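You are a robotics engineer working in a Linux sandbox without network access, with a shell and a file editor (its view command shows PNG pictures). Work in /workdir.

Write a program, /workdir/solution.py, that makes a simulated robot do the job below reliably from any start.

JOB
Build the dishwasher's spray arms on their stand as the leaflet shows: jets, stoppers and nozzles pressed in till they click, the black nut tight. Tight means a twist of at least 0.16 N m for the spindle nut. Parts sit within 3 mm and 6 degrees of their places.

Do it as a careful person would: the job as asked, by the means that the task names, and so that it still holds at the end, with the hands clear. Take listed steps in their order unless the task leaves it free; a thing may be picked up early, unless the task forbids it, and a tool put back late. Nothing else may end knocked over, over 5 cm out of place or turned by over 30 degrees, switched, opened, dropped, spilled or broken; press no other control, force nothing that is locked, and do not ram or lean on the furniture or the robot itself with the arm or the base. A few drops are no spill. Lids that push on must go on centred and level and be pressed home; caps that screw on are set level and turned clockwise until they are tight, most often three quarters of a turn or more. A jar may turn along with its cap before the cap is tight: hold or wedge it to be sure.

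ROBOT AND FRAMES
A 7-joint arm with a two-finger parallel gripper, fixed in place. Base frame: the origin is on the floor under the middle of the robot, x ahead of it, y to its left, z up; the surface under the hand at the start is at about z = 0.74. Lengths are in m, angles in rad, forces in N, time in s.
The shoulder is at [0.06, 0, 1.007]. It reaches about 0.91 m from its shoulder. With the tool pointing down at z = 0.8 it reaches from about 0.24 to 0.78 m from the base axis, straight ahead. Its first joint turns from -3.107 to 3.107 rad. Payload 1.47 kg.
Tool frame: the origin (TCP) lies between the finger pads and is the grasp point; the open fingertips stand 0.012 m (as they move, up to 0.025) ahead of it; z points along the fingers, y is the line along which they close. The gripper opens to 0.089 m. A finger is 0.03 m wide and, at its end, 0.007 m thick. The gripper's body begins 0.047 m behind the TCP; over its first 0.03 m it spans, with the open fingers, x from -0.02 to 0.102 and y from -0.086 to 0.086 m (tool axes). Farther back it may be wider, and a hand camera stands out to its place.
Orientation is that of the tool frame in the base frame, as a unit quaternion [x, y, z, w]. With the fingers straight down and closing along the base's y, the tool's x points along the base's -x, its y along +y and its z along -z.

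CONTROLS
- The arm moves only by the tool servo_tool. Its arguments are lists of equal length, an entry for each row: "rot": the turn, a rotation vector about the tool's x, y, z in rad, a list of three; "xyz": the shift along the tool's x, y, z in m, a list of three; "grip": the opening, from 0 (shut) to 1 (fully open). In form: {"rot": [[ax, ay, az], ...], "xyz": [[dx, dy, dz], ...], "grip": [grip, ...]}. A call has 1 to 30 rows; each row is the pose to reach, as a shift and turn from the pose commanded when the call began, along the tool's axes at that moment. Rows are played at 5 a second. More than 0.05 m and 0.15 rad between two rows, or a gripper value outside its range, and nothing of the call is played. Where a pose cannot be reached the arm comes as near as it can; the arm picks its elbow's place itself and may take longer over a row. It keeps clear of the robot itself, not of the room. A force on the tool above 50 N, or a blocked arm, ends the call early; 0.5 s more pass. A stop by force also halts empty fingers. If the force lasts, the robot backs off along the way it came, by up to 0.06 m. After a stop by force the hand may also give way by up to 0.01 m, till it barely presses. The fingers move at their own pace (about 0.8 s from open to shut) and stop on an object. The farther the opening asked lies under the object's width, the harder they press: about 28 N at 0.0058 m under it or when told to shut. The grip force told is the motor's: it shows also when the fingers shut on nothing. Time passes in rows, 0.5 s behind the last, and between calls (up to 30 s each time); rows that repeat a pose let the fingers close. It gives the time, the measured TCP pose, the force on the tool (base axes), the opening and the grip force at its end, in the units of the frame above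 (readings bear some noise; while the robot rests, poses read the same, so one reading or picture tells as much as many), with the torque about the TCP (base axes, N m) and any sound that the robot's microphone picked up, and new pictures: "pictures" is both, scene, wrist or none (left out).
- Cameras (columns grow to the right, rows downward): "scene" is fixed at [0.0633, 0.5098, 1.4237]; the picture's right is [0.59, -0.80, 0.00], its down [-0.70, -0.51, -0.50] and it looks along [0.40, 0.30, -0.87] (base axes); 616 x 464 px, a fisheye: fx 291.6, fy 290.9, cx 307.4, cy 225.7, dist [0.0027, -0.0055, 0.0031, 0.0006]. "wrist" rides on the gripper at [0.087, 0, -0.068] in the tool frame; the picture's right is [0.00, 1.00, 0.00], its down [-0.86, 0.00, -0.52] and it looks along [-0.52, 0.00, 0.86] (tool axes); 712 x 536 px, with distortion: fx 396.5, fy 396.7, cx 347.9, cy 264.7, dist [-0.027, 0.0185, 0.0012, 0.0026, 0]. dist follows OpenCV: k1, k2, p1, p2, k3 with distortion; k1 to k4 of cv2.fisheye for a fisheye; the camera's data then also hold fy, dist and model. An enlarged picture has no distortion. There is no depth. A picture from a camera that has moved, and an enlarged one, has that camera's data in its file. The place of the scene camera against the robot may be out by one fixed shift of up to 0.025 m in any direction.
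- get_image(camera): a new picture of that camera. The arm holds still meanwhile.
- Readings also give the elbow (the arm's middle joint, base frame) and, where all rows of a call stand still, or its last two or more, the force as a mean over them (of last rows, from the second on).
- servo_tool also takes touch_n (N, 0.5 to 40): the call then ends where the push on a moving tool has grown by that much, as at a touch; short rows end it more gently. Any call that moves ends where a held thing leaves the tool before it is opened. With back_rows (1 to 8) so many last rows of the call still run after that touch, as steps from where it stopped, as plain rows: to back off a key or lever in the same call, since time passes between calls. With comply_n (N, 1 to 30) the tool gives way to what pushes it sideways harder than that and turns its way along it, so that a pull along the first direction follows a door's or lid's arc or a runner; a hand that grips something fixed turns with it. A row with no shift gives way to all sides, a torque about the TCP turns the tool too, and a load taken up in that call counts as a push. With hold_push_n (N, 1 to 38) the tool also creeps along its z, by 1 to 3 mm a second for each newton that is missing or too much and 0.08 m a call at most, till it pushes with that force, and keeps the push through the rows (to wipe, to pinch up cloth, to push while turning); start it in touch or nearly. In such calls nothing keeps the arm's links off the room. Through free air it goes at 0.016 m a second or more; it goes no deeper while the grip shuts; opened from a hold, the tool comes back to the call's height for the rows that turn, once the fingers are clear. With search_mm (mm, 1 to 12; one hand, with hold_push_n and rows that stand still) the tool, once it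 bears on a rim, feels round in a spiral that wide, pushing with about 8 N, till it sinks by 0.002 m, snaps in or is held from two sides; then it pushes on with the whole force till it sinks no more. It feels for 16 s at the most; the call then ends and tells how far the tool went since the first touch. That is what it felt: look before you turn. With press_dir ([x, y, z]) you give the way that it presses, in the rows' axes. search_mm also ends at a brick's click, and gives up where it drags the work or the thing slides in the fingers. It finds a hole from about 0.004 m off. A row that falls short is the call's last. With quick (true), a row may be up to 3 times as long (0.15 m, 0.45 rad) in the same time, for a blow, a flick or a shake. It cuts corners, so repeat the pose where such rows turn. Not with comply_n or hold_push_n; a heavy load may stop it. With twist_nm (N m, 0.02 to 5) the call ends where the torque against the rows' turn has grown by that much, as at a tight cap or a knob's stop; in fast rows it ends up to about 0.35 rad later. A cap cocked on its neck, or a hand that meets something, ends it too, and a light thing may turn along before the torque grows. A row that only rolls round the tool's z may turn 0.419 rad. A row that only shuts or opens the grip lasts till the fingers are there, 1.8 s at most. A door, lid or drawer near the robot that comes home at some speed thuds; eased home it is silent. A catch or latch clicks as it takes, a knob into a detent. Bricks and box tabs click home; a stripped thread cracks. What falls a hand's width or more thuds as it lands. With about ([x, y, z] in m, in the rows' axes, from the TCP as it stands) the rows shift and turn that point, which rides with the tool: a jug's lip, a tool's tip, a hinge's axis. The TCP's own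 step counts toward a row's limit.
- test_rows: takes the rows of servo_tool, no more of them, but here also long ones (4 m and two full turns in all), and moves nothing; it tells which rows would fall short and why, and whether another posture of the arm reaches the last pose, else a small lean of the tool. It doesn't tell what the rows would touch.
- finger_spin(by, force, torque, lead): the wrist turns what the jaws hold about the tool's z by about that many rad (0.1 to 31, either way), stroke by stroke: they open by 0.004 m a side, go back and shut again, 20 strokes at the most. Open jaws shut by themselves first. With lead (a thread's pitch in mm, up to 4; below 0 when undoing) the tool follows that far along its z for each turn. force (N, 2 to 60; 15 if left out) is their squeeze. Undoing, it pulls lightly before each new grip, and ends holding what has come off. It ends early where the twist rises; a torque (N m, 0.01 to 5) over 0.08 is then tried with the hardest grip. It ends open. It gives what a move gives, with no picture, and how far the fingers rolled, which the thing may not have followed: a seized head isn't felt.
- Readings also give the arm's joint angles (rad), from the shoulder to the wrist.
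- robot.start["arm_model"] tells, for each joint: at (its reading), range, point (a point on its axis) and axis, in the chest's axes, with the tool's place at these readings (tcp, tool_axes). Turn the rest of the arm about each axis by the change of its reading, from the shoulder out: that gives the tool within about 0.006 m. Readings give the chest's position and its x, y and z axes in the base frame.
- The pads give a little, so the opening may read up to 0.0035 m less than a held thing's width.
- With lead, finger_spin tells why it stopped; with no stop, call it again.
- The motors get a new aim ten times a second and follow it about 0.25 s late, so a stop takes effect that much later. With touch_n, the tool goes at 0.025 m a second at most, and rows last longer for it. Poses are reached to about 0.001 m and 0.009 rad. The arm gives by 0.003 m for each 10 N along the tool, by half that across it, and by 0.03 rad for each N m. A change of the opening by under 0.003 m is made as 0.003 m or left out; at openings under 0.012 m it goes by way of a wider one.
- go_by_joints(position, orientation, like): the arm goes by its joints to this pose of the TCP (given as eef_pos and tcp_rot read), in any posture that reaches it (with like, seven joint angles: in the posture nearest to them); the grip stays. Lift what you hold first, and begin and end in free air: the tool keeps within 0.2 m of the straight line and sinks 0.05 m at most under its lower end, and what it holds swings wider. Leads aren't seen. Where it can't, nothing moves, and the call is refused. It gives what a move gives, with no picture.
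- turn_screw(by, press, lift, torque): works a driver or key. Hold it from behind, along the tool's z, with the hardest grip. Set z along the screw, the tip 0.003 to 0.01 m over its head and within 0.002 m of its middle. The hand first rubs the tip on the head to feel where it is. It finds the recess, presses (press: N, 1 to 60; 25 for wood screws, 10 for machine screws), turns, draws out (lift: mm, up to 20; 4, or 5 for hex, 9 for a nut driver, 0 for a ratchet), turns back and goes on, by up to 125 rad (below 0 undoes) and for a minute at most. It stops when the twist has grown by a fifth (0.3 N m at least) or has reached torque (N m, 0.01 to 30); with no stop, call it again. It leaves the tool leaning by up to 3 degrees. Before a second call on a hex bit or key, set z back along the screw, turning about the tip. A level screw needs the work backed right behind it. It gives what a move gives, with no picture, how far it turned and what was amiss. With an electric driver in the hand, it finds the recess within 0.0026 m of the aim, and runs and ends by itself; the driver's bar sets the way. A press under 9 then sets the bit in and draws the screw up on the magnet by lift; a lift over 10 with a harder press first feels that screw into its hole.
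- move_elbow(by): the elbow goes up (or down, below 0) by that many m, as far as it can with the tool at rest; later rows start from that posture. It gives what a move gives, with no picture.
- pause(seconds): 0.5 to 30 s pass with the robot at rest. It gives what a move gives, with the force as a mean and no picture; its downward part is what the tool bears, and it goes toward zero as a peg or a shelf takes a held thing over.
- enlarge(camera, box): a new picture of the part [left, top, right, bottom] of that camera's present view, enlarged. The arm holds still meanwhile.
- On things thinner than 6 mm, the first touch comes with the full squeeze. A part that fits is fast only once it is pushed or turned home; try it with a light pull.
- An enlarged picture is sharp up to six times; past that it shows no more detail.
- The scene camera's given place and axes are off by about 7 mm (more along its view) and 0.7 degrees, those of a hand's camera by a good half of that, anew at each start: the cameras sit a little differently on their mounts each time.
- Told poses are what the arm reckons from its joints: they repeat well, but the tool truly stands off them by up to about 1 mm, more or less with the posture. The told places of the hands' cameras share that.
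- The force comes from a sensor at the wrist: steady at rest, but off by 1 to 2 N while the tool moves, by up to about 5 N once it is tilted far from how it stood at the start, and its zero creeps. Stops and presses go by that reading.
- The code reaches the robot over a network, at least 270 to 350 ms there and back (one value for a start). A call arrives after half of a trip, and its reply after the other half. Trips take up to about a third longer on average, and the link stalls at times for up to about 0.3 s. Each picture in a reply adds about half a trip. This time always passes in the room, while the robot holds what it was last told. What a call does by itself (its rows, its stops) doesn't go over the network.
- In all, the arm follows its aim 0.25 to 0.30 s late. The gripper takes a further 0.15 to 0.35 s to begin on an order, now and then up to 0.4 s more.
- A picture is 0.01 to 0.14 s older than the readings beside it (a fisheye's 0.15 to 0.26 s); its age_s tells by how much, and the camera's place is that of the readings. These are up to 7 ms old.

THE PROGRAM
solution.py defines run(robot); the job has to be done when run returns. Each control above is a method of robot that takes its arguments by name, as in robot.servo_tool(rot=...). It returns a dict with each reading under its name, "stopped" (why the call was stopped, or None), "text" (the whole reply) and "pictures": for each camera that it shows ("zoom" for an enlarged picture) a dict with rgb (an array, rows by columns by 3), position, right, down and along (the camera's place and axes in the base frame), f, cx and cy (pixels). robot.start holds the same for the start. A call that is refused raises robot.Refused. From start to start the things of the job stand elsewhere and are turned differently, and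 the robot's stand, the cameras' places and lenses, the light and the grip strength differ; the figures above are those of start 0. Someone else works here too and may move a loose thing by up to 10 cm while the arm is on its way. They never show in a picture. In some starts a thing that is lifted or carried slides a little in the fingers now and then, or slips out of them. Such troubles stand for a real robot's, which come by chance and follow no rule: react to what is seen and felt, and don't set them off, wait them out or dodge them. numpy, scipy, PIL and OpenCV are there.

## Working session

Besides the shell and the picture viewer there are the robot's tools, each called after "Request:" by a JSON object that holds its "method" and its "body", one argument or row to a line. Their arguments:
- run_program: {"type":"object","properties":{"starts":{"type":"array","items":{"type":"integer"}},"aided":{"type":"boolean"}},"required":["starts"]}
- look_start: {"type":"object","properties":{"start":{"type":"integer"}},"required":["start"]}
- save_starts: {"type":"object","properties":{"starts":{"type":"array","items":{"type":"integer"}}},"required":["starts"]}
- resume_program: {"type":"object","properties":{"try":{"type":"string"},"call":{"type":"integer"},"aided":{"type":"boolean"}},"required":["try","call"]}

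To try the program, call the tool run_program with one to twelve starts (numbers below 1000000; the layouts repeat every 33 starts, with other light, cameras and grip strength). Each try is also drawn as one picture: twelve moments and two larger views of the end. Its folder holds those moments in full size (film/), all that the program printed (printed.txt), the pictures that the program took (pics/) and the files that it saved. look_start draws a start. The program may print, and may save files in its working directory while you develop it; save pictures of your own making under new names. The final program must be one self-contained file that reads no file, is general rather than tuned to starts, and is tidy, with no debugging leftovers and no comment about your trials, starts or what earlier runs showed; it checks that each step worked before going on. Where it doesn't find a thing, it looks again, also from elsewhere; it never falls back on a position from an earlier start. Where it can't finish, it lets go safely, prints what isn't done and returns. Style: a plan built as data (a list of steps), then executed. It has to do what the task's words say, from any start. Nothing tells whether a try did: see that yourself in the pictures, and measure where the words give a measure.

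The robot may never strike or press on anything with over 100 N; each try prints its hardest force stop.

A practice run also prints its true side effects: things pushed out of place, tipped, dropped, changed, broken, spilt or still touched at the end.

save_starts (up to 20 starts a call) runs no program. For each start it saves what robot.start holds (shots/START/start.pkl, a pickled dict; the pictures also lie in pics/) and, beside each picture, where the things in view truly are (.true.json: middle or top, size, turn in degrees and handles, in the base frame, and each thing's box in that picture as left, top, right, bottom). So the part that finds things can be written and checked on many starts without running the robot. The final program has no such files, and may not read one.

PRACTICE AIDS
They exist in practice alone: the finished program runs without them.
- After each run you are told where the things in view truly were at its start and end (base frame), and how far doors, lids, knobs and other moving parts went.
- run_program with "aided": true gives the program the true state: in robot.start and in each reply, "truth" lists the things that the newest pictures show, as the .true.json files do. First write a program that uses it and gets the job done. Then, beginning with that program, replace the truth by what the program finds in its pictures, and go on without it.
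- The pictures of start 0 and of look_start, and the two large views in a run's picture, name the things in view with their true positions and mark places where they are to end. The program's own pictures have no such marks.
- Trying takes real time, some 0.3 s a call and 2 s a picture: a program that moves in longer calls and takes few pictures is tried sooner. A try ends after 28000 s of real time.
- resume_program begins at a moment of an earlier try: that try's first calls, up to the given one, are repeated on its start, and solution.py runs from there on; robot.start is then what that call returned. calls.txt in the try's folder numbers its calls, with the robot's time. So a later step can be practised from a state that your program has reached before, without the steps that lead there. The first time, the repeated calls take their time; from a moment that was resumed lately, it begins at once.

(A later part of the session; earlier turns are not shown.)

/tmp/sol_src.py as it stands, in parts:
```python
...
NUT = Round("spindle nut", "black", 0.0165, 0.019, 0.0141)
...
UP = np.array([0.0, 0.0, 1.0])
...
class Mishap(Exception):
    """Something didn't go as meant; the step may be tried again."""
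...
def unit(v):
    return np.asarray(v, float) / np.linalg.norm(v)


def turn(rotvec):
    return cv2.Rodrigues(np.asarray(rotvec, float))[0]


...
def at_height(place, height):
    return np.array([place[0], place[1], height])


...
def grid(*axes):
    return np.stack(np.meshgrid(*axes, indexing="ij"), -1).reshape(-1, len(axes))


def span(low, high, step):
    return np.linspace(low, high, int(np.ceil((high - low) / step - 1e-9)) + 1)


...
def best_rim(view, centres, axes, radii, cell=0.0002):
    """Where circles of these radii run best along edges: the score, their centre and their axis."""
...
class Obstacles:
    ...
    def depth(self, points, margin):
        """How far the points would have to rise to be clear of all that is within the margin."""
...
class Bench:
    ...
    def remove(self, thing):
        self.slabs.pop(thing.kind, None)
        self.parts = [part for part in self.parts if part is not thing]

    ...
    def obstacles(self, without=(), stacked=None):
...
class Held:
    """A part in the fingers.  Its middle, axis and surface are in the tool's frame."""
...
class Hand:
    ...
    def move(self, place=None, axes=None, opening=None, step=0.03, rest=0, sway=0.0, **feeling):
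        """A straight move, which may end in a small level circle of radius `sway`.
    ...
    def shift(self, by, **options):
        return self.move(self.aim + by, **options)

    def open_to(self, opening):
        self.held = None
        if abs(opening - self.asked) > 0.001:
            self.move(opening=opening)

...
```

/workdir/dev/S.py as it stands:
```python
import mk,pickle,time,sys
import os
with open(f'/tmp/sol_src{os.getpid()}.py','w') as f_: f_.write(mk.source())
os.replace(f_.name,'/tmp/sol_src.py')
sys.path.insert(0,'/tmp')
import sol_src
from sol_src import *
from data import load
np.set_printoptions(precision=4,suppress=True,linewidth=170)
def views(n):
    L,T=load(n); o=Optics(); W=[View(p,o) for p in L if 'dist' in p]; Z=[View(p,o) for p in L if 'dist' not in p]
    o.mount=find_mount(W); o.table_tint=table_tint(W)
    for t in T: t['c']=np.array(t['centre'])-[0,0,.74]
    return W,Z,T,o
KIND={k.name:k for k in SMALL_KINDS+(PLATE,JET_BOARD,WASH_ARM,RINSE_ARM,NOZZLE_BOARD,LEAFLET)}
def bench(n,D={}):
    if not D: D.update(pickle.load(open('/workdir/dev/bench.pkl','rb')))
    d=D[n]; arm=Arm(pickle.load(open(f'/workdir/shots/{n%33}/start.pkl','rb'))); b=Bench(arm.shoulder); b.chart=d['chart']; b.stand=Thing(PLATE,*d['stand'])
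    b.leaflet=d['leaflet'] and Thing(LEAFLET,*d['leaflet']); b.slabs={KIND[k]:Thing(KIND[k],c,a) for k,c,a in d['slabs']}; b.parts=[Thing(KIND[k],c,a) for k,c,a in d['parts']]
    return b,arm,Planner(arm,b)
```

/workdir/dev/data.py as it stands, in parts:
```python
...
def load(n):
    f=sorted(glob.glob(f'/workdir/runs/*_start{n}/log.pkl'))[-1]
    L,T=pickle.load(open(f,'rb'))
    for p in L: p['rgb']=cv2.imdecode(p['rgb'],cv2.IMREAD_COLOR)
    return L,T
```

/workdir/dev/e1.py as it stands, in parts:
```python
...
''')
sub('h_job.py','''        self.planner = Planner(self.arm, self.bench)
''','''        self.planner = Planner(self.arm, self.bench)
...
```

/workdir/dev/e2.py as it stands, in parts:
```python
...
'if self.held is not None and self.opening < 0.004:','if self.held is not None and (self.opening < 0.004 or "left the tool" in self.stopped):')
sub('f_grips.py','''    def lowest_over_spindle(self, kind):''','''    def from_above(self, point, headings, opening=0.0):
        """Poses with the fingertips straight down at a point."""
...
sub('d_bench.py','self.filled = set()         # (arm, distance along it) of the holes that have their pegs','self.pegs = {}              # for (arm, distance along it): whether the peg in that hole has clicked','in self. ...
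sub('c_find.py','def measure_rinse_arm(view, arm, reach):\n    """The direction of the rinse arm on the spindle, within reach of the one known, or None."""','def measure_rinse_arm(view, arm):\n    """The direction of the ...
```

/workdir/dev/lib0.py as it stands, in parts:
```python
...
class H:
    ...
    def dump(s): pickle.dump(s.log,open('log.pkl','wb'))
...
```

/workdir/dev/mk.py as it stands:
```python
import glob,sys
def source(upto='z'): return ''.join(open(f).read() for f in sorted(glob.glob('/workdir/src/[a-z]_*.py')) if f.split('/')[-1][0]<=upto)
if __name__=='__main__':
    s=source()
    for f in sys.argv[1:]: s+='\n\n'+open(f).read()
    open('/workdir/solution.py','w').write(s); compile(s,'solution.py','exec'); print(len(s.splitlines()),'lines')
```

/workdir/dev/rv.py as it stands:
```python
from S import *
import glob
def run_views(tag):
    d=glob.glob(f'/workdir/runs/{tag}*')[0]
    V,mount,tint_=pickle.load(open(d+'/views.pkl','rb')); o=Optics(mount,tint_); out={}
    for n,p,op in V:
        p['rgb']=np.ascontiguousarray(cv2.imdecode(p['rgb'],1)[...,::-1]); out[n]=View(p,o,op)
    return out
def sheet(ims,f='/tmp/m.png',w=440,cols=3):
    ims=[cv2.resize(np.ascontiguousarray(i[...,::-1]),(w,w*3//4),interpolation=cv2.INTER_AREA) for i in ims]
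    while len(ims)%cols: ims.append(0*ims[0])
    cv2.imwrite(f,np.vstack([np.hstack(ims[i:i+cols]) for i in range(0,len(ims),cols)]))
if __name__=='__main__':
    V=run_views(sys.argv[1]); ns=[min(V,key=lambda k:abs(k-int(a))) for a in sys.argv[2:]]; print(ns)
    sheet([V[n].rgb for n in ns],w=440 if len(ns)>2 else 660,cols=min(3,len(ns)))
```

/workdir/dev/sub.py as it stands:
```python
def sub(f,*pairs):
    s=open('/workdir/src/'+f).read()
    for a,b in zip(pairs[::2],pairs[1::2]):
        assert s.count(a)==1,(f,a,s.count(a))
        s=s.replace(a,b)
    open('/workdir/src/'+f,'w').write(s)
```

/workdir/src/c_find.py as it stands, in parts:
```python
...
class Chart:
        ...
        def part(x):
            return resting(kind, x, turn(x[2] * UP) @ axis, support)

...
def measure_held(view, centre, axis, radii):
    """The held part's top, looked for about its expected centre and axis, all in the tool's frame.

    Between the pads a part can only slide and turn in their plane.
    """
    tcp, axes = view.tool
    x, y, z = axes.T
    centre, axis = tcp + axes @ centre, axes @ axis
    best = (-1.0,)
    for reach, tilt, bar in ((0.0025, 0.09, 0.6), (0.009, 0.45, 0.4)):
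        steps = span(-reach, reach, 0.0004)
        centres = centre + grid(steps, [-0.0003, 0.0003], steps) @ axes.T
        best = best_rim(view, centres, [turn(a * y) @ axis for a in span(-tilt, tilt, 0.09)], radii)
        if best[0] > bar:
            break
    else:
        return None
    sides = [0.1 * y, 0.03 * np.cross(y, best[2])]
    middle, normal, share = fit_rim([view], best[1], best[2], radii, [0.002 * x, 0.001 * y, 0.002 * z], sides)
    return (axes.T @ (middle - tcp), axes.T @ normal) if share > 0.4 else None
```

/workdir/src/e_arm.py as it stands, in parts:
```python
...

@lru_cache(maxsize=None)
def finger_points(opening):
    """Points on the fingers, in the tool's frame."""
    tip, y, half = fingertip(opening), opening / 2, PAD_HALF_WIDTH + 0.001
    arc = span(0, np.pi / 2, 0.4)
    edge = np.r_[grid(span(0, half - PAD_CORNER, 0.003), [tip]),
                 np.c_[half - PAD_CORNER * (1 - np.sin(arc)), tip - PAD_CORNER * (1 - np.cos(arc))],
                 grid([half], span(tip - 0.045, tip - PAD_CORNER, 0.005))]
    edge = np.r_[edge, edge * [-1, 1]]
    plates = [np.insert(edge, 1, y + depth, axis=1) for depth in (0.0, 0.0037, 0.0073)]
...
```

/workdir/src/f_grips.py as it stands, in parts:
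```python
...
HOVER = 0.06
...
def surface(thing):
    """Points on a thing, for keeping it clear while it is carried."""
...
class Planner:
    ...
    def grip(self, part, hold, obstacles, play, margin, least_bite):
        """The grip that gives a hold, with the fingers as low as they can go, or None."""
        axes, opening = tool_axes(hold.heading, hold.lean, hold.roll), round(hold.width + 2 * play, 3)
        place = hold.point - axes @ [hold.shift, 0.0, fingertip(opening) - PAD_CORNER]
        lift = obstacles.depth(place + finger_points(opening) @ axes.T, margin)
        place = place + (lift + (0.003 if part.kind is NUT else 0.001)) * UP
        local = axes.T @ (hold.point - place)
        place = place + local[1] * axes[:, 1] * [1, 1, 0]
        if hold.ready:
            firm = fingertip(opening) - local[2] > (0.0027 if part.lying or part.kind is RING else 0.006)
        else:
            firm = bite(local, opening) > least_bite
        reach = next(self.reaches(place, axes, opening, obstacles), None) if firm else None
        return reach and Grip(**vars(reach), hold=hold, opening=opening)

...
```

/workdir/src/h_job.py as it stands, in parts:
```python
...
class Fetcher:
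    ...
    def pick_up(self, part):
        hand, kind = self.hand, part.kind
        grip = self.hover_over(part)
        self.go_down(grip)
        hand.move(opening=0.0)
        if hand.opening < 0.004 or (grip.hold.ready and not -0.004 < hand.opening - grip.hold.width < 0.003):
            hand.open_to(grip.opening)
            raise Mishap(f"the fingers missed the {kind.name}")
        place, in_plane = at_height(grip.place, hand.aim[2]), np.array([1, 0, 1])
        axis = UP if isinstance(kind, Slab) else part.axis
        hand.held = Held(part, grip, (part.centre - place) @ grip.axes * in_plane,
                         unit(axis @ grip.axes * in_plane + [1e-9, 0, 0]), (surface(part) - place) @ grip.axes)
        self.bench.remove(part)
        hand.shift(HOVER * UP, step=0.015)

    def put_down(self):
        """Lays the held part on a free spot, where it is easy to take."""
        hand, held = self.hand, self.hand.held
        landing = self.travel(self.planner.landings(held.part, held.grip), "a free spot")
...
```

View /tmp/m.png

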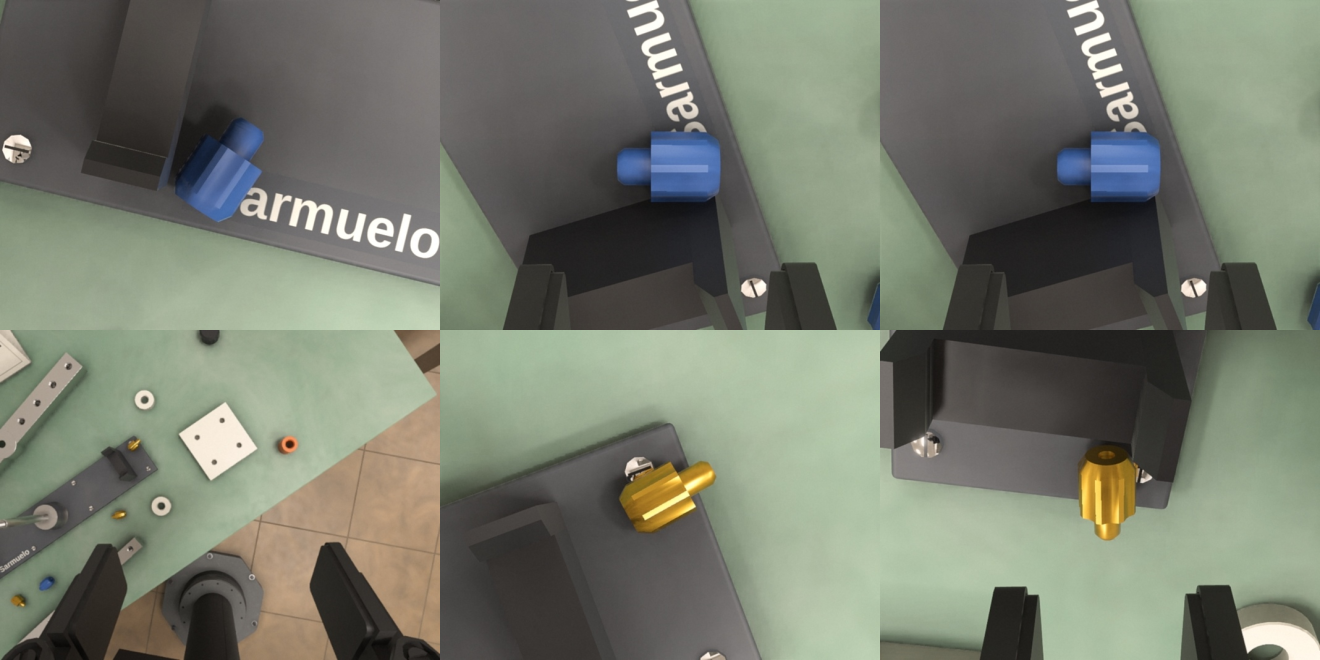

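```bash
cd /workdir/dev; export OMP_NUM_THREADS=1; grep -n "held 14.1" ../runs/041_start*/log.txt ../runs/03[678]_start*/log.txt | cut -c1-150; python3 rv.py 041_start89 633 672 711; grep -n "def best_rim" -A75 ../src/b_view.py
```

```text
../runs/041_start71/log.txt:280:556   held 14.1 [0.  0.  8.3] [ 0.9 -0.1  0.2] [ 0.    -0.004 -0.   ]
../runs/041_start74/log.txt:340:647   held 14.1 [0.  0.  8.3] [ 1.9  0.2 -0. ] [-0.004  0.008 -0.   ]
../runs/041_start75/log.txt:306:584   held 14.1 [0.  0.  8.3] [0.7 0.1 0. ] [ 0.007 -0.002 -0.   ]
../runs/041_start78/log.txt:307:596   held 14.1 [0.  0.  8.3] [1.1 0.2 0. ] [0.003 0.02  0.   ]
../runs/041_start81/log.txt:294:549   held 14.1 [0.  0.  8.3] [ 1.8  0.2 -0.1] [ 0.004  0.001 -0.   ]
../runs/041_start83/log.txt:270:518   held 14.1 [0.  0.  8.3] [ 1.9  0.2 -0.6] [-0.006  0.012  0.   ]
../runs/041_start85/log.txt:316:640   held 14.1 [0.  0.  8.3] [10.3  0.4 -6.1] [ 0.074 -0.012  0.003]
../runs/041_start85/log.txt:333:679   held 14.1 [0.  0.  8.3] [ 1.5  0.2 -0.1] [ 0.006  0.006 -0.   ]
../runs/041_start86/log.txt:281:543   held 14.1 [0.  0.  8.3] [ 0.7  0.1 -0.2] [ 0.003  0.002 -0.   ]
../runs/041_start88/log.txt:333:658   held 14.1 [0.  0.  8.3] [ 0.5  0.1 -0.7] [ 0.001  0.009 -0.   ]
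../runs/041_start89/log.txt:314:633   held 14.1 [ 0.   0.  10.3] [10.2 -0.3 -5.4] [ 0.072 -0.019  0.003]
../runs/041_start89/log.txt:331:672   held 14.1 [0.  0.  8.3] [10.3 -0.3 -6. ] [ 0.071 -0.027  0.003]
../runs/041_start89/log.txt:348:711   held 14.1 [0.  0.  8.3] [1.5 0.1 0.2] [ 0.003 -0.001 -0.   ]
../runs/041_start92/log.txt:301:585   held 14.1 [0.  0.  8.3] [0.3 0.  0.1] [-0.004 -0.009 -0.   ]
../runs/036_start0/log.txt:312:575   held 14.1 [0.  0.  8.3] [1.3 0.  0.1] [-0.006  0.002 -0.   ]
../runs/036_start10/log.txt:317:628   held 14.1 [0.  0.  8.3] [ 0.4 -0.1 -0.5] [-0.005 -0.013  0.   ]
../runs/036_start13/log.txt:286:529   held 14.1 [0.  0.  8.3] [ 1.4  0.2 -1. ] [-0.002  0.013  0.   ]
../runs/036_start18/log.txt:269:508   held 14.1 [0.  0.  8.3] [0.9 0.  0.2] [-0.002 -0.008 -0.   ]
../runs/036_start2/log.txt:296:543   held 14.1 [0.  0.  8.3] [ 1.4 -0.  -0.4] [ 0.002 -0.003 -0.   ]
../runs/036_start25/log.txt:419:803   held 14.1 [0.  0.  8.3] [1.3 0.2 0.9] [0.003 0.011 0.   ]
../runs/036_start7/log.txt:265:514   held 14.1 [0.  0.  8.3] [0.6 0.2 0. ] [ 0.001  0.003 -0.   ]
../runs/037_start69/log.txt:343:547   held 14.1 [0.  0.  8.3] [ 0.4  0.  -1.3] [ 0.002 -0.011  0.   ]
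../runs/037_start70/log.txt:291:558   held 14.1 [0.  0.  8.3] [ 0.6  0.2 -0.7] [-0.001  0.012  0.   ]
../runs/037_start72/log.txt:286:540   held 14.1 [0.  0.  8.3] [ 0.5  0.1 -0.2] [-0.002  0.01   0.   ]
../runs/037_start76/log.txt:331:629   held 14.1 [0.  0.  8.3] [ 0.5 -0.  -0.8] [ 0.002 -0.006 -0.   ]
../runs/037_start77/log.txt:400:666   held 14.1 [0.  0.  8.3] [ 0.8  0.  -0.7] [ 0.004 -0.003 -0.   ]
../runs/037_start80/log.txt:307:563   held 14.1 [0.  0.  8.3] [0.3 0.1 0.3] [ 0.003  0.002 -0.   ]
../runs/037_start87/log.txt:287:543   held 14.1 [0.  0.  8.3] [ 1.3  0.  -0.2] [ 0.002 -0.005 -0.   ]
../runs/037_start90/log.txt:306:548   held 14.1 [0.  0.  8.3] [ 0.4  0.  -0. ] [-0.003 -0.006 -0.   ]
../runs/037_start93/log.txt:350:657   held 14.1 [0.  0.  8.3] [ 2.8  0.2 -0.4] [0.007 0.015 0.   ]
../runs/037_start95/log.txt:304:550   held 14.1 [0.  0.  8.3] [ 0.5  0.2 -0.1] [ 0.005  0.003 -0.   ]
../runs/038_start67/log.txt:359:686   held 14.1 [0.  0.  8.3] [ 1.4 -0.  -1.3] [-0.003 -0.009 -0.   ]
../runs/038_start69/log.txt:334:621   held 14.1 [0.  0.  8.3] [ 0.4 -0.  -0.6] [ 0.002 -0.011  0.   ]
../runs/038_start77/log.txt:379:753   held 14.1 [0.  0.  8.3] [ 0.9  0.  -0.3] [-0.001 -0.006 -0.   ]
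../runs/038_start82/log.txt:345:658   held 14.1 [0.  0.  8.3] [ 0.5  0.2 -0.1] [-0.002  0.003 -0.   ]
[633, 672, 711]
239:def best_rim(view, centres, axes, radii, cell=0.0002):
240-    """Where circles of these radii run best along edges: the score, their centre and their axis."""
241-    edges, best = Edges(view, centres.mean(0), cell), (-1.0, None, None)
242-    for axis in axes:
243-        spokes = rings(axis, radii, 32)
244-        scores = edges.scores(centres[:, None] + spokes, np.cross(axis, spokes))
245-        if scores.max() > best[0]:
246-            best = (scores.max(), centres[np.argmax(scores)], axis)
247-    return best
248-
249-
250-def fit_rim(views, centre, axis, radii, shifts, tilts=()):
251-    """Fits circles that may shift and tilt together by about the given vectors."""
252-    shifts, tilts = np.reshape(shifts, (-1, 3)), np.reshape(tilts, (-1, 3))
253-    spokes = rings(axis, radii, 72)
254-    tangents = np.cross(axis, spokes)
255-
256-    def pose(x):
257-        return centre + x[:len(shifts)] @ shifts, turn(x[len(shifts):] @ tilts)
258-
259-    def outline(x):
260-        middle, tilt = pose(x)
261-        return middle + spokes @ tilt.T, tangents @ tilt.T
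262-
263-    reach = max(2.5, 0.0005 / views[-1].pixel_size(centre))
264-    x, share = fit_outline(views, outline, np.ones(len(shifts) + len(tilts)),
265-                           (reach, max(2.5, reach / 2), 2.5))
266-    middle, tilt = pose(x)
267-    return middle, tilt @ axis, share
268-
269-
270-def finger_outline():
271-    """Straight edges of the fully open fingers as the camera sees them, and their outward sides."""
272-    rows = []
273-    for s in (1, -1):
274-        rows += [((0.01569, s * 0.05243, z), (0, 0, 1), (0, s, 0)) for z in span(-0.0025, 0.0075, 0.0015)]
275-        rows += [((0.01569, s * y, 0.01031), (0, 1, 0), (0, 0, 1)) for y in span(0.0486, 0.0514, 0.0007)]
276-        rows += [((x, s * 0.04517, 0.01118), (1, 0, 0), (0, -s, 0)) for x in span(-0.009, 0.009, 0.002)]
277-        rows += [((-0.01504, s * 0.04517, z), (0, 0, 1), (0, -s, 0)) for z in span(-0.012, 0.006, 0.0017)]
278-    return [np.array(column, float) for column in zip(*rows)]
279-
280-
281-def find_mount(views):
282-    """How the camera sits off its told place, from where the open fingers show in the pictures."""
283-    image = np.median([v.rgb[..., 1] for v in views], axis=0).astype(np.float32)
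284-    optics = Optics(table_height=0.0)
285-    told = dict(zip(("right", "down", "along"), CAMERA_AXES.T), position=CAMERA_PLACE)
286-    view = View({**views[0].picture, **told}, optics)
287-    points, tangents, outward = finger_outline()
288-    spread = np.array([0.004, 0.004, 0.005, 0.006, 0.006, 0.006])
289-
290-    def shown(mount):
291-        optics.mount = mount
292-        pixels, normals = outline_pixels(view, points, tangents)
293-        sides = np.sign(((view.project(points + 1e-3 * outward) - pixels) * normals).sum(1))
294-        return pixels, normals * sides[:, None]
295-
296-    found, normals = shown(np.zeros(6))
297-    log = cv2.GaussianBlur(np.log(image + 5), (0, 0), 1.5)
298-    shifts = grid(np.arange(-40, 41), np.arange(-40, 41))[:, None]
299-    for pixels, out in zip(np.split(found, 2), np.split(normals, 2)):
300-        contrast = sample(log, pixels + shifts + 2 * out) - sample(log, pixels + shifts - 2 * out)
301-        pixels += shifts[np.argmax(contrast.sum((1, 2)))]
302-    mount = least_squares(lambda m: np.r_[(shown(m)[0] - found).ravel(), m / spread],
303-                          np.zeros(6), x_scale=spread).x
304-    image = cv2.GaussianBlur(image, (0, 0), 0.7)
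305-    for reach in (5, 3):
306-        pixels, normals = shown(mount)
307-        steps = span(-reach, reach, 0.25)
308-        slope = np.gradient(sample(image, pixels[:, None] + steps[:, None] * normals[:, None])[..., 0], axis=1)
309-        weight = np.clip(slope - 0.4 * slope.max(1, keepdims=True), 0, None) + 1e-9
310-        found = pixels + normals * (weight @ steps / weight.sum(1))[:, None]
311-        mount = least_squares(
312-            lambda m: np.r_[((shown(m)[0] - found) * normals).sum(1) / 0.15, m / spread],
313-            mount, x_scale=spread, loss="soft_l1").x
314-    return mount
```

View /tmp/m.png

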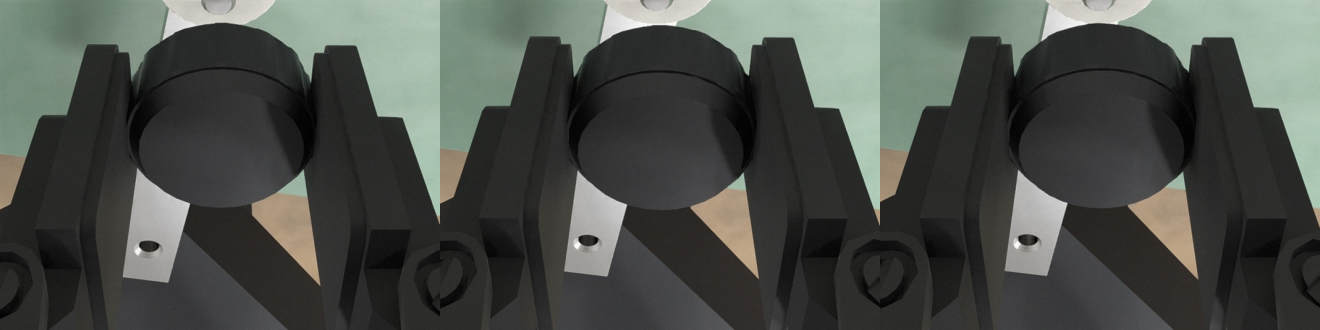

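```bash
cd /workdir/dev; export OMP_NUM_THREADS=1; sed -n 150,238p ../src/b_view.py; cat > t2.py <<'E'
from rv import *
import re,os
np.set_printoptions(precision=2,suppress=True,linewidth=200)
D=[]
for d in sorted(glob.glob('/workdir/runs/0[34][16-8]_start*')):
    if not os.path.exists(d+'/views.pkl'): continue
    ls=[l for l in open(d+'/log.txt') if 'held 14.1' in l]
    if not ls: continue
    V=run_views(os.path.basename(d))
    for l in ls:
        n=int(l.split()[0]); c=np.array(re.findall(r'\[([^\]]*)\]',l)[0].split(),float)/1000
        v=V[n]; D.append((os.path.basename(d),n,v,c))
pickle.dump(D,open('nuts.pkl','wb')); print(len(D))
E
python3 t2.py; ls -la nuts.pkl
```

```text
    strength = np.hypot(a, b)
    if colour in HUES:
        low, high, full = HUES[colour]
        hue = np.degrees(np.arctan2(b, a))
        return ramp(strength, 0.3 * full, 0.55 * full) * (hue > low) * (hue < high)
    light = ramp(tints[..., 2], -0.15, -0.02)
    return not_table(tints) * ramp(strength, 0.16, 0.11) * (light if colour == "white" else 1 - light)


def sample(image, pixels):
    flat = pixels.reshape(-1, 1, 2).astype(np.float32)
    rows = np.resize(flat, (-(-len(flat) // 1024), 1024, 2))
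    values = cv2.remap(image, rows, None, cv2.INTER_LINEAR, borderMode=cv2.BORDER_REPLICATE)
    return values.reshape(-1, *image.shape[2:])[:len(flat)].reshape(*pixels.shape[:-1], -1)


def outline_pixels(view, points, tangents):
    """Where the points of an outline show, and the outline's normals there."""
    pixels = view.project(points)
    along = view.project(points + 1e-4 * tangents) - pixels
    normals = along[..., ::-1] * [1, -1]
    return pixels, normals / np.linalg.norm(normals, axis=-1, keepdims=True)


def nearest_edges(image, pixels, normals, reach):
    """The strongest edge across each point of an outline, and how sure it is."""
    steps = np.linspace(-reach, reach, 41)
    profile = sample(image, pixels[:, None] + steps[:, None] * normals[:, None])
    slope = np.linalg.norm(np.gradient(profile, steps, axis=1), axis=2)
    peak = np.argmax(slope * np.exp(-0.5 * (steps / reach) ** 2), axis=1)
    top = slope[np.arange(len(peak)), peak]
    weight = np.clip(slope - 0.6 * top[:, None], 0, None) + 1e-9
    weight *= np.abs(steps - steps[peak, None]) < 2.5
    shift = weight @ steps / weight.sum(1)
    return pixels + shift[:, None] * normals, top / (top + 2.0) * (np.abs(steps[peak]) < reach)


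def fit_outline(views, outline, spread, reaches, noise=0.6):
    """Fits outline(x) -> (points, tangents) to the pictures' edges; x is 0 give or take spread.

    Returns x and the share of the outline that lies on an edge.
    """
    images = [cv2.GaussianBlur(v.rgb.astype(np.float32), (0, 0), 0.8) for v in views]
    spread = np.asarray(spread, float)
    x = np.zeros(len(spread))
    for reach in reaches:
        edges = []
        for view, image in zip(views, images):
            pixels, normals = outline_pixels(view, *outline(x))
            edges.append((normals, *nearest_edges(image, pixels, normals, reach)))

        def misfit(y):
            points = outline(y)[0]
            return np.concatenate([((view.project(points) - found) * normals).sum(1) / noise
                                   for view, (normals, found, _) in zip(views, edges)])

        sure = np.concatenate([e[2] for e in edges])
        soft = max(1.0, reach / noise / 6)
        for _ in range(3):
            weight = sure / np.sqrt(1 + (misfit(x) / soft) ** 2)
            x = least_squares(lambda y: np.r_[weight * misfit(y), y / spread], x,
                              x_scale=spread, max_nfev=4).x
    return x, np.mean((np.abs(misfit(x)) < 2) & (sure > 0.3))


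class Edges:
    """The directions of a picture's edges, at the coarseness of `cell` about a point."""

    def __init__(self, view, point, cell):
        self.view, self.scale = view, min(1.0, view.pixel_size(point) / cell)
        image = cv2.resize(view.rgb, None, fx=self.scale, fy=self.scale, interpolation=cv2.INTER_AREA)
        image = cv2.GaussianBlur(image.astype(np.float32), (0, 0), 1.0)
        gx, gy = cv2.Sobel(image, cv2.CV_32F, 1, 0), cv2.Sobel(image, cv2.CV_32F, 0, 1)
        xx, yy, xy = (gx * gx).sum(2), (gy * gy).sum(2), (gx * gy).sum(2)
        self.field = np.dstack([xx - yy, 2 * xy]) / (xx + yy + 30.0 ** 2)[..., None]

    def scores(self, outlines, tangents):
        """How well each of some like outlines runs along edges, from -1 to 1."""
        normals = outline_pixels(self.view, outlines.mean(0), tangents)[1]
        doubled = np.c_[normals[:, 0] ** 2 - normals[:, 1] ** 2, 2 * normals.prod(1)]
        pixels = (self.view.project(outlines) + 0.5) * self.scale - 0.5
        return (sample(self.field, pixels) * doubled).sum(2).mean(1)


def rings(axis, radii, count):
    """Points on one or more circles round an axis."""
    return np.multiply.outer(radii, circle(axis, count)).reshape(-1, 3)

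Traceback (most recent call last):
  File "/workdir/dev/t2.py", line 12, in <module>
    v=V[n]; D.append((os.path.basename(d),n,v,c))
      ~^^^
KeyError: 543
ls: cannot access 'nuts.pkl': No such file or directory
```

```bash
cd /workdir/dev; export OMP_NUM_THREADS=1; sed -i 's/v=V\[n\]; D.append/v=V[min(V,key=lambda k:abs(k-n))]; D.append/' t2.py; python3 t2.py; cat > t3.py <<'E'
from rv import *
np.set_printoptions(precision=1,suppress=True,linewidth=200)
D=pickle.load(open('nuts.pkl','rb')); ims=[]
for tag,n,view,c in D:
    tcp,axes=view.tool; x,y,z=axes.T; centre=tcp+axes@c; axis=-z; out=[]
    for reach,tilt in ((0.0025,0.09),(0.009,0.45)):
        steps=span(-reach,reach,0.0004); centres=centre+grid(steps,[-0.0003,0.0003],steps)@axes.T
        s,cc,a=best_rim(view,centres,[turn(a*y)@axis for a in span(-tilt,tilt,0.09)],(NUT.face,))
        out.append('%.2f %s %.2f'%(s,1000*(cc-centre)@axes,a@x))
    print(tag,n,*out,sep=' | ')
    ims.append(view.rgb)
sheet([np.uint8(255*(i/255)**0.6) for i in ims[:30]],w=260,cols=6)
E
python3 t3.py
```

```text
35
036_start0 | 575 | 0.66 [1.3 0.3 0.2] 0.00 | 0.66 [0.6 0.3 0.6] 0.00
036_start10 | 628 | 0.67 [ 0.2 -0.3 -0.2] -0.00 | 0.67 [ 0.2 -0.3 -0.2] -0.00
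036_start13 | 529 | 0.80 [ 1.   0.3 -0.6] 0.00 | 0.80 [ 1.   0.3 -0.6] 0.00
036_start18 | 508 | 0.69 [1.  0.3 0.2] 0.00 | 0.69 [1.  0.3 0.2] 0.00
036_start2 | 543 | 0.30 [ 0.2  0.3 -1.3] 0.09 | 0.73 [-8.6 -0.3  0.2] 0.00
036_start25 | 803 | 0.81 [1.3 0.3 1. ] -0.00 | 0.81 [1.8 0.3 0.2] -0.00
036_start7 | 514 | 0.68 [ 1.   0.3 -0.2] -0.00 | 0.67 [ 1.   0.3 -0.2] -0.00
037_start69 | 547 | 0.72 [ 0.2  0.3 -1. ] -0.00 | 0.72 [ 0.2  0.3 -1. ] -0.00
037_start70 | 558 | 0.89 [ 0.6  0.3 -0.6] -0.00 | 0.89 [ 0.6  0.3 -0.6] -0.00
037_start72 | 540 | 0.84 [ 0.6  0.3 -0.2] -0.00 | 0.84 [ 0.6  0.3 -0.2] -0.00
037_start76 | 629 | 0.67 [ 0.6 -0.3 -1. ] -0.00 | 0.67 [ 0.6 -0.3 -1. ] -0.00
037_start77 | 666 | 0.70 [ 1.   0.3 -1. ] 0.00 | 0.70 [ 1.   0.3 -1. ] 0.00
037_start80 | 563 | 0.68 [0.2 0.3 0.2] -0.00 | 0.68 [0.2 0.3 0.2] -0.00
037_start87 | 543 | 0.68 [ 1.  -0.3  0.2] 0.00 | 0.67 [ 1.  -0.3  0.2] 0.00
037_start90 | 548 | 0.73 [ 0.2  0.3 -0.2] 0.00 | 0.73 [ 0.2  0.3 -0.2] 0.00
037_start93 | 657 | 0.77 [ 2.5  0.3 -0.2] -0.00 | 0.78 [ 3.   0.3 -0.6] -0.00
037_start95 | 550 | 0.67 [0.2 0.3 0.2] 0.00 | 0.68 [0.2 0.3 0.2] 0.00
038_start67 | 686 | 0.81 [ 2.1 -0.3 -2.1] 0.00 | 0.81 [ 1.8 -0.3 -1.8] 0.00
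038_start69 | 621 | 0.66 [-0.2 -0.3 -0.2] 0.00 | 0.66 [-0.2 -0.3 -0.2] 0.00
038_start77 | 753 | 0.66 [ 1.   0.3 -0.2] -0.00 | 0.65 [ 1.   0.3 -0.2] -0.00
038_start82 | 658 | 0.75 [0.2 0.3 0.2] 0.00 | 0.76 [0.2 0.3 0.2] 0.00
041_start71 | 556 | 0.80 [ 1.3 -0.3 -0.2] 0.00 | 0.79 [ 1.4 -0.3 -0.2] 0.00
041_start74 | 647 | 0.80 [1.7 0.3 0.2] -0.00 | 0.80 [1.8 0.3 0.2] -0.00
041_start75 | 584 | 0.72 [0.6 0.3 0.2] -0.00 | 0.72 [0.6 0.3 0.2] -0.00
041_start78 | 596 | 0.66 [1.  0.3 0.2] 0.00 | 0.66 [1.  0.3 0.2] 0.00
041_start81 | 549 | 0.62 [ 1.7  0.3 -0.2] -0.00 | 0.63 [1.4 0.3 0.2] -0.00
041_start83 | 518 | 0.74 [ 1.3  0.3 -0.2] -0.00 | 0.75 [ 1.4  0.3 -0.2] -0.00
041_start85 | 640 | 0.56 [0.6 0.3 0.2] 0.00 | 0.60 [ 9.   0.3 -5. ] 0.09
041_start85 | 679 | 0.65 [ 1.7  0.3 -0.2] 0.00 | 0.63 [ 1.8  0.3 -0.2] 0.00
041_start86 | 543 | 0.68 [ 0.6  0.3 -0.2] 0.00 | 0.68 [ 0.6  0.3 -0.2] 0.00
041_start88 | 658 | 0.74 [ 0.2  0.3 -0.2] 0.00 | 0.74 [ 0.2  0.3 -0.2] 0.00
041_start89 | 633 | 0.57 [1.3 0.3 1. ] 0.00 | 0.60 [ 9.  -0.3 -4.2] 0.09
041_start89 | 672 | 0.53 [ 1.7 -0.3 -0.6] 0.00 | 0.58 [ 9.  -0.3 -4.6] 0.09
041_start89 | 711 | 0.68 [1.3 0.3 0.2] -0.00 | 0.68 [1.  0.3 0.6] -0.00
041_start92 | 585 | 0.66 [0.2 0.3 0.2] 0.00 | 0.66 [0.2 0.3 0.2] 0.00
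```

View /tmp/m.png

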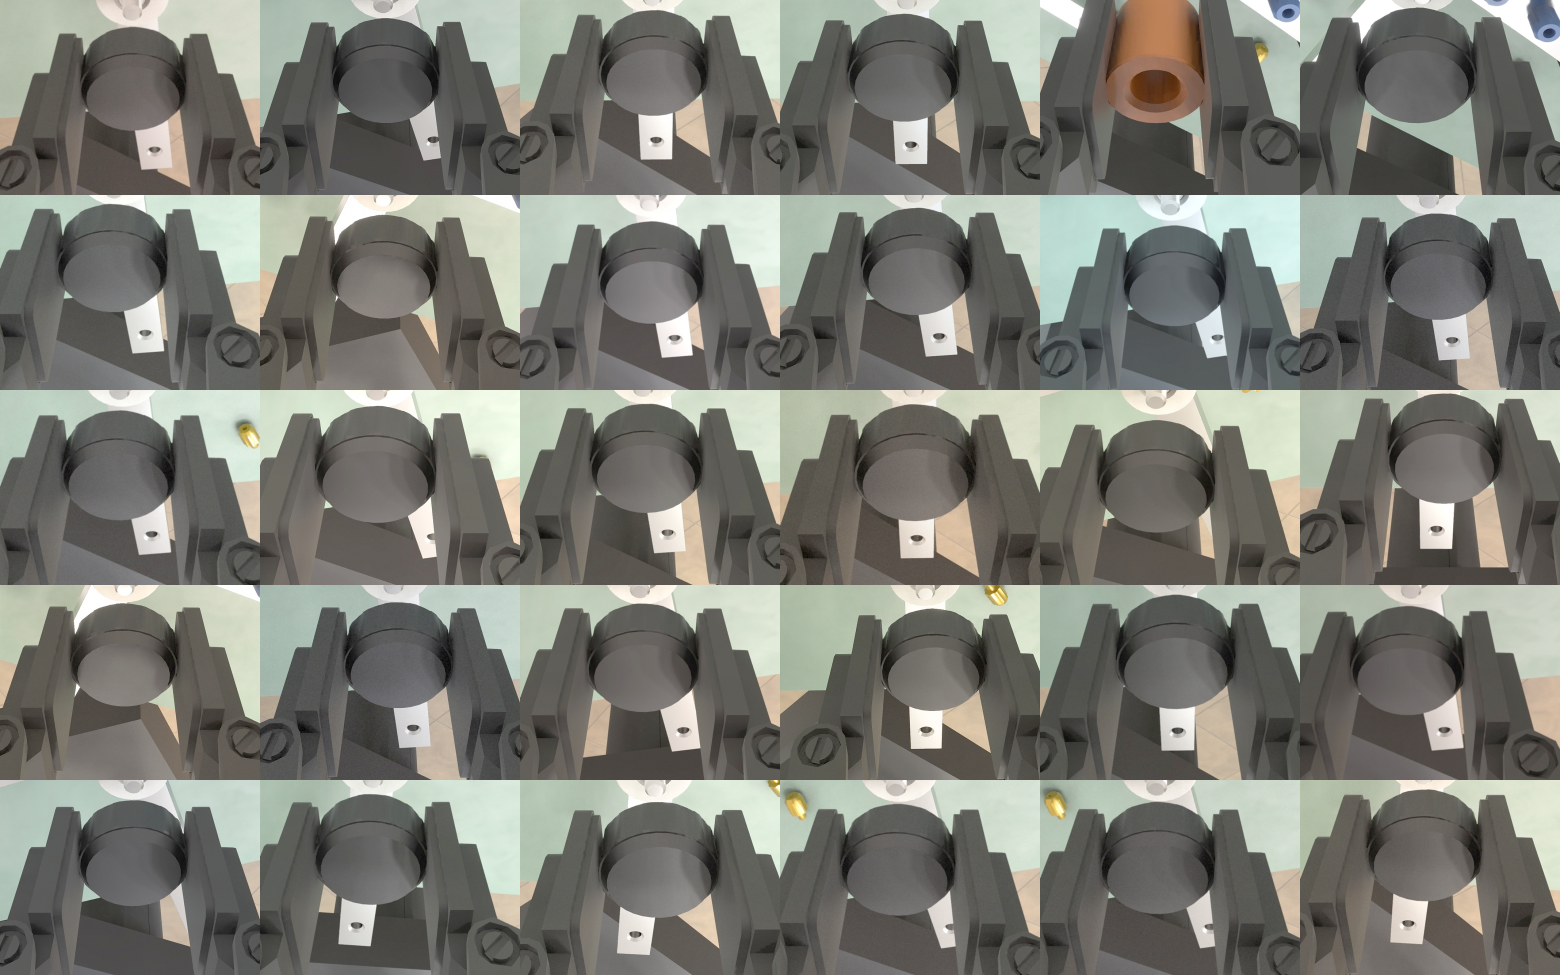

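```bash
cd /workdir/dev; export OMP_NUM_THREADS=1; python3 - <<'E'
from sub import sub
sub('c_find.py','''    best = (-1.0,)
    for reach, tilt, bar in ((0.0025, 0.09, 0.6), (0.009, 0.45, 0.4)):
        steps = span(-reach, reach, 0.0004)
        centres = centre + grid(steps, [-0.0003, 0.0003], steps) @ axes.T
        best = best_rim(view, centres, [turn(a * y) @ axis for a in span(-tilt, tilt, 0.09)], radii)
        if best[0] > bar:
            break
    else:
        return None
''','''
    def search(reach, tilt):
        steps = span(-reach, reach, 0.0004)
        centres = centre + grid(steps, [-0.0003, 0.0003], steps) @ axes.T
        return best_rim(view, centres, [turn(a * y) @ axis for a in span(-tilt, tilt, 0.09)], radii)

    best = search(0.0025, 0.09)
    if best[0] < 0.6:
        farther = search(0.009, 0.45)
        best = farther if farther[0] > best[0] + 0.12 else best
    if best[0] < 0.4:
        return None
''')
sub('f_grips.py','''        lift = obstacles.depth(place + finger_points(opening) @ axes.T, margin)
''','''        lift = obstacles.depth(place + closing_points(opening, round(hold.width, 3)) @ axes.T, margin)
''')
sub('e_arm.py','''@lru_cache(maxsize=None)
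def body_points(opening):''','''@lru_cache(maxsize=None)
def closing_points(opening, width):
    """Points on the open fingers, and on their pads once they have shut on something."""
    shut = finger_points(width)
    return np.r_[finger_points(opening), shut[np.abs(shut[:, 1]) < width / 2 + 0.001]]


@lru_cache(maxsize=None)
def body_points(opening):''')
sub('h_job.py','''        place, in_plane = at_height(grip.place, hand.aim[2]), np.array([1, 0, 1])
        axis = UP if isinstance(kind, Slab) else part.axis
        hand.held = Held(part, grip, (part.centre - place) @ grip.axes * in_plane,
                         unit(axis @ grip.axes * in_plane + [1e-9, 0, 0]), (surface(part) - place) @ grip.axes)
        self.bench.remove(part)
        hand.shift(HOVER * UP, step=0.015)
''','''        place, in_plane = at_height(grip.place, hand.aim[2]), np.array([1, 0, 1])
        axis = UP if isinstance(kind, Slab) else part.axis
        hand.held = Held(part, grip, (part.centre - place) @ grip.axes * in_plane,
                         unit(axis @ grip.axes * in_plane + [1e-9, 0, 0]), (surface(part) - place) @ grip.axes)
        self.bench.remove(part)
        if hand.shift(HOVER * UP, step=0.015, touch_n=15):
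            hand.move(place, step=0.005)
            hand.open_to(grip.opening)
            raise Mishap(f"the {kind.name} catches on something")
''')
E
cat syn.py; grep -h " held " ../runs/0[34][178]_start*/log.txt | awk '{print}' | python3 -c "
import sys,re,numpy as np
for l in sys.stdin:
    m=re.findall(r'\[([^\]]*)\]',l)
    if len(m)<3: print('NONE',l.strip()); continue
    d=np.array(m[1].split(),float); a=np.array(m[2].split(),float)
    if np.abs(d).max()>3.2 or np.abs(a).max()>0.1: print(l.strip())
" | head -70
```

```text
from S import *
import collections
def pool():
    P=[]
    for n in range(33,66):
        b,arm,pl=bench(n)
        for p in b.parts:
            o=p.centre-b.stand.centre; P.append((p.kind,o@b.stand.axis,o@b.stand.across,p.lying))
    return P
def sample(b,P,rng):
    while True:
        kind,u,v,lying=P[rng.integers(len(P))]
        if kind.stem and not lying: continue
        c=b.stand.centre+(u+rng.normal(0,.02))*b.stand.axis+(v+rng.normal(0,.02))*b.stand.across
        if not b.on_table(c,0.012): continue
        sup=max([0.0]+[s.kind.height for s in [b.stand,*b.slabs.values()] if covers(s,c,-0.001)])
        if sup>0.009: continue
        p=resting(kind,c,level(rng.uniform(0,7)) if lying else UP,sup)
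        rows=[r for r in b.obstacles().rows]
        ob=Obstacles(rows)
        if ob.depth(np.concatenate(shells(kind,p.centre,p.axis))+0.001*UP,0.001)<0: return p
if __name__=='__main__':
    P=pool(); rng=np.random.default_rng(0); C=collections.Counter(); hard=[]; t=time.time()
    for n in range(33,66):
        b,arm,pl=bench(n); b.parts=[]
        for i in range(40):
            p=sample(b,P,rng); b.parts=[p]; g=next(pl.grips(p),None); b.parts=[]
            k='none' if g is None else 'easy' if g.hold.easy else 'hard'; C[k]+=1
            if k!='easy':
                o=p.centre-b.stand.centre; hard.append((n,k,p.kind.name,p.centre,p.axis))
                print(n,k,p.kind.name,'uv',np.round([o@b.stand.axis,o@b.stand.across,p.centre[2]],3),'R',round(apart(p.centre,arm.shoulder),3),'leaf',round(float(Obstacles(b.leaflet_blocks()).distances(p.centre[None]).min()),3),flush=True)
    print(C,time.time()-t); pickle.dump(hard,open('hard.pkl','wb'))
89   held 6.6 [-40.   0.   7.] [-3.3  0.3  3.1] [-0.014  0.007  0.   ]
114   held 6.6 [-1.9  0.  20.1] [-4.4  0.3  3.8] [ 0.007 -0.008  0.21 ]
NONE 392    go_by_joints thud the held thing left the tool; the commanded pose is now the measured o
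107   held 6.6 [-40.   0.   7.] [-4.4  0.   3.1] [-0.013  0.001  0.   ]
506   held 6.6 [-35.    0.   10.4] [-4.1  0.1  2.4] [-0.013 -0.001  0.   ]
67   held 6.6 [-40.   0.   7.] [-5.7  0.1  4.2] [-0.016 -0.002  0.   ]
481   held 6.6 [-35.    0.   10.4] [-4.7  0.2  3.3] [-0.013  0.002  0.   ]
110   held 6.6 [-40.   0.   7.] [-3.8  0.1  3.7] [-0.017  0.004  0.   ]
139   held 6.6 [-40.   0.   7.] [-4.6  0.2  3.2] [-0.016 -0.     0.   ]
63   held 6.6 [-40.   0.   7.] [-4.5  0.1  3.1] [-0.015  0.002  0.   ]
602   held 6.6 [-35.    0.   10.4] [-3.3  0.1  3.2] [-0.013 -0.001  0.   ]
NONE 849    go_by_joints thud the held thing left the tool; the commanded pose is now the measured o
122   held 6.6 [-40.   0.   7.] [-3.9 -0.   3.9] [-0.012 -0.001  0.   ]
104   held 6.6 [-40.   0.   7.] [-3.8  0.1  2.9] [-0.009  0.005 -0.   ]
NONE held = self.take(kind)
134   held 6.6 [-40.   0.   7.] [-3.9  0.   3.1] [-0.013  0.003  0.   ]
NONE 654    go_by_joints None the held thing left the tool; the commanded pose is now the measured o
NONE 680    servo_tool None stopped in row 4: the held thing left the tool; the commanded pose is
NONE 42    servo_tool None stopped in row 4: the held thing left the tool; the commanded pose is
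115   held 6.6 [-40.    0.    9.4] [-5.9 -0.4  4.9] [-0.041 -0.031  0.001]
487   held 6.6 [-35.    0.   10.4] [-3.8  0.1  3.5] [-0.012 -0.004  0.   ]
197   held 6.6 [-40.   0.   7.] [-4.7  0.2  3. ] [-0.012  0.008  0.   ]
573   held 12.5 [0.  0.  0.1] [ 3.4  0.2 -0.9] [0.01  0.009 0.   ]
114   held 6.6 [-40.   0.   7.] [-4.   0.3  2.8] [-0.009  0.001 -0.   ]
NONE 208    servo_tool None stopped in row 6: the held thing left the tool; the commanded pose is
439   held 6.6 [-1.9  0.  20.1] [-7.   0.2  5.9] [0.008 0.042 0.189]
82   held 6.6 [-40.   0.   7.] [-3.4 -0.   2.5] [-0.008 -0.001 -0.   ]
576   held 6.6 [-35.    0.   10.4] [-3.3  0.   3. ] [-0.009 -0.001 -0.   ]
70   held 6.6 [-40.   0.   7.] [-4.6  0.1  3.6] [-0.016 -0.001  0.   ]
221   held 6.6 [-1.9  0.  20.1] [10.3  0.2 -0.8] [0.01  0.001 0.119]
NONE 260    servo_tool thud stopped in row 7: the held thing left the tool; the commanded pose is
NONE 377    servo_tool thud stopped in row 4: the held thing left the tool; the commanded pose is
NONE 420    servo_tool thud stopped in row 5: the held thing left the tool; the commanded pose is
117   held 6.6 [-40.   0.   7.] [-4.1  0.2  2.8] [-0.016 -0.002  0.   ]
573   held 6.6 [-35.    0.   10.4] [-3.3  0.2  3.4] [-0.013 -0.001  0.   ]
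132   held 6.6 [-40.   0.   7.] [-4.1  0.2  4.1] [-0.018  0.008  0.   ]
515   held 6.6 [-35.    0.   10.4] [ 5.  -0.3 -3.3] [ 0.001  0.005 -0.   ]
94   held 6.6 [-40.    0.    9.4] [-2.7 -0.3  4.6] [-0.039 -0.022  0.001]
112   held 6.6 [-40.   0.   7.] [-4.1 -0.1  4. ] [-0.012  0.001  0.   ]
103   held 6.6 [-40.   0.   7.] [-4.7  0.   3.3] [-0.012  0.005  0.   ]
83   held 6.6 [-40.   0.   7.] [-5.3  0.   3.8] [-0.012  0.003  0.   ]
475   held 6.6 [-35.    0.   10.4] [-3.8  0.2  2.3] [-0.028  0.003  0.   ]
640   held 14.1 [0.  0.  8.3] [10.3  0.4 -6.1] [ 0.074 -0.012  0.003]
144   held 6.6 [-40.   0.   7.] [-4.6  0.1  2.9] [-0.018  0.004  0.   ]
NONE 549    servo_tool None stopped in row 3: the held thing left the tool; the commanded pose is
599   held 6.6 [-35.    0.   10.4] [-3.6  0.2  3.4] [-0.02  0.    0.  ]
NONE 108    servo_tool thud stopped in row 6: the held thing left the tool; the commanded pose is
132   held 6.6 [-40.   0.   7.] [-5.4  0.3  4. ] [-0.013  0.002  0.   ]
569   held 6.6 [-35.    0.   10.4] [-4.9  0.3  3.9] [-0.008  0.005 -0.   ]
633   held 14.1 [ 0.   0.  10.3] [10.2 -0.3 -5.4] [ 0.072 -0.019  0.003]
672   held 14.1 [0.  0.  8.3] [10.3 -0.3 -6. ] [ 0.071 -0.027  0.003]
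140   held 6.6 [-40.   0.   7.] [-4.6  0.1  3.7] [-0.012  0.001  0.   ]
69   held 6.6 [-40.   0.   7.] [-5.3  0.2  3.9] [-0.01  0.   -0.  ]
```

```bash
cd /workdir/dev; export OMP_NUM_THREADS=1; python3 mk.py log.py; timeout 550 python3 syn.py | tail -40
```

```text
2265 lines
37 none spindle nut uv [0.276 0.359 0.01 ] R 0.872 leaf 0.085
40 hard nozzle uv [0.272 0.271 0.007] R 0.791 leaf 0.073
40 hard nozzle uv [ 0.026 -0.156  0.007] R 0.304 leaf 0.396
42 none nozzle uv [0.277 0.222 0.007] R 0.749 leaf 0.012
43 hard stopper uv [-0.247 -0.099  0.008] R 0.376 leaf 0.335
44 hard stopper uv [-0.208  0.165  0.008] R 0.727 leaf 0.077
47 hard jet uv [-0.033  0.152  0.008] R 0.601 leaf 0.032
47 hard jet uv [-0.204 -0.161  0.008] R 0.324 leaf 0.367
53 hard jet uv [-0.205  0.129  0.008] R 0.629 leaf 0.04
54 hard nozzle uv [0.291 0.289 0.007] R 0.837 leaf 0.038
57 none bearing ring uv [0.34  0.239 0.004] R 0.88 leaf 0.206
58 none jet uv [-0.333  0.137  0.008] R 0.888 leaf 0.131
58 hard stopper uv [-0.02  -0.147  0.008] R 0.466 leaf 0.363
58 none jet uv [-0.286  0.213  0.008] R 0.904 leaf 0.049
58 none stopper uv [-0.22   0.204  0.008] R 0.853 leaf 0.047
58 none jet uv [-0.229  0.212  0.008] R 0.865 leaf 0.041
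58 none stopper uv [-0.413  0.18   0.008] R 0.977 leaf 0.125
63 none nozzle uv [0.298 0.312 0.007] R 0.882 leaf 0.053
63 hard nozzle uv [ 0.168 -0.005  0.015] R 0.54 leaf 0.223
Counter({'easy': 1301, 'hard': 10, 'none': 9}) 32.91540503501892
```

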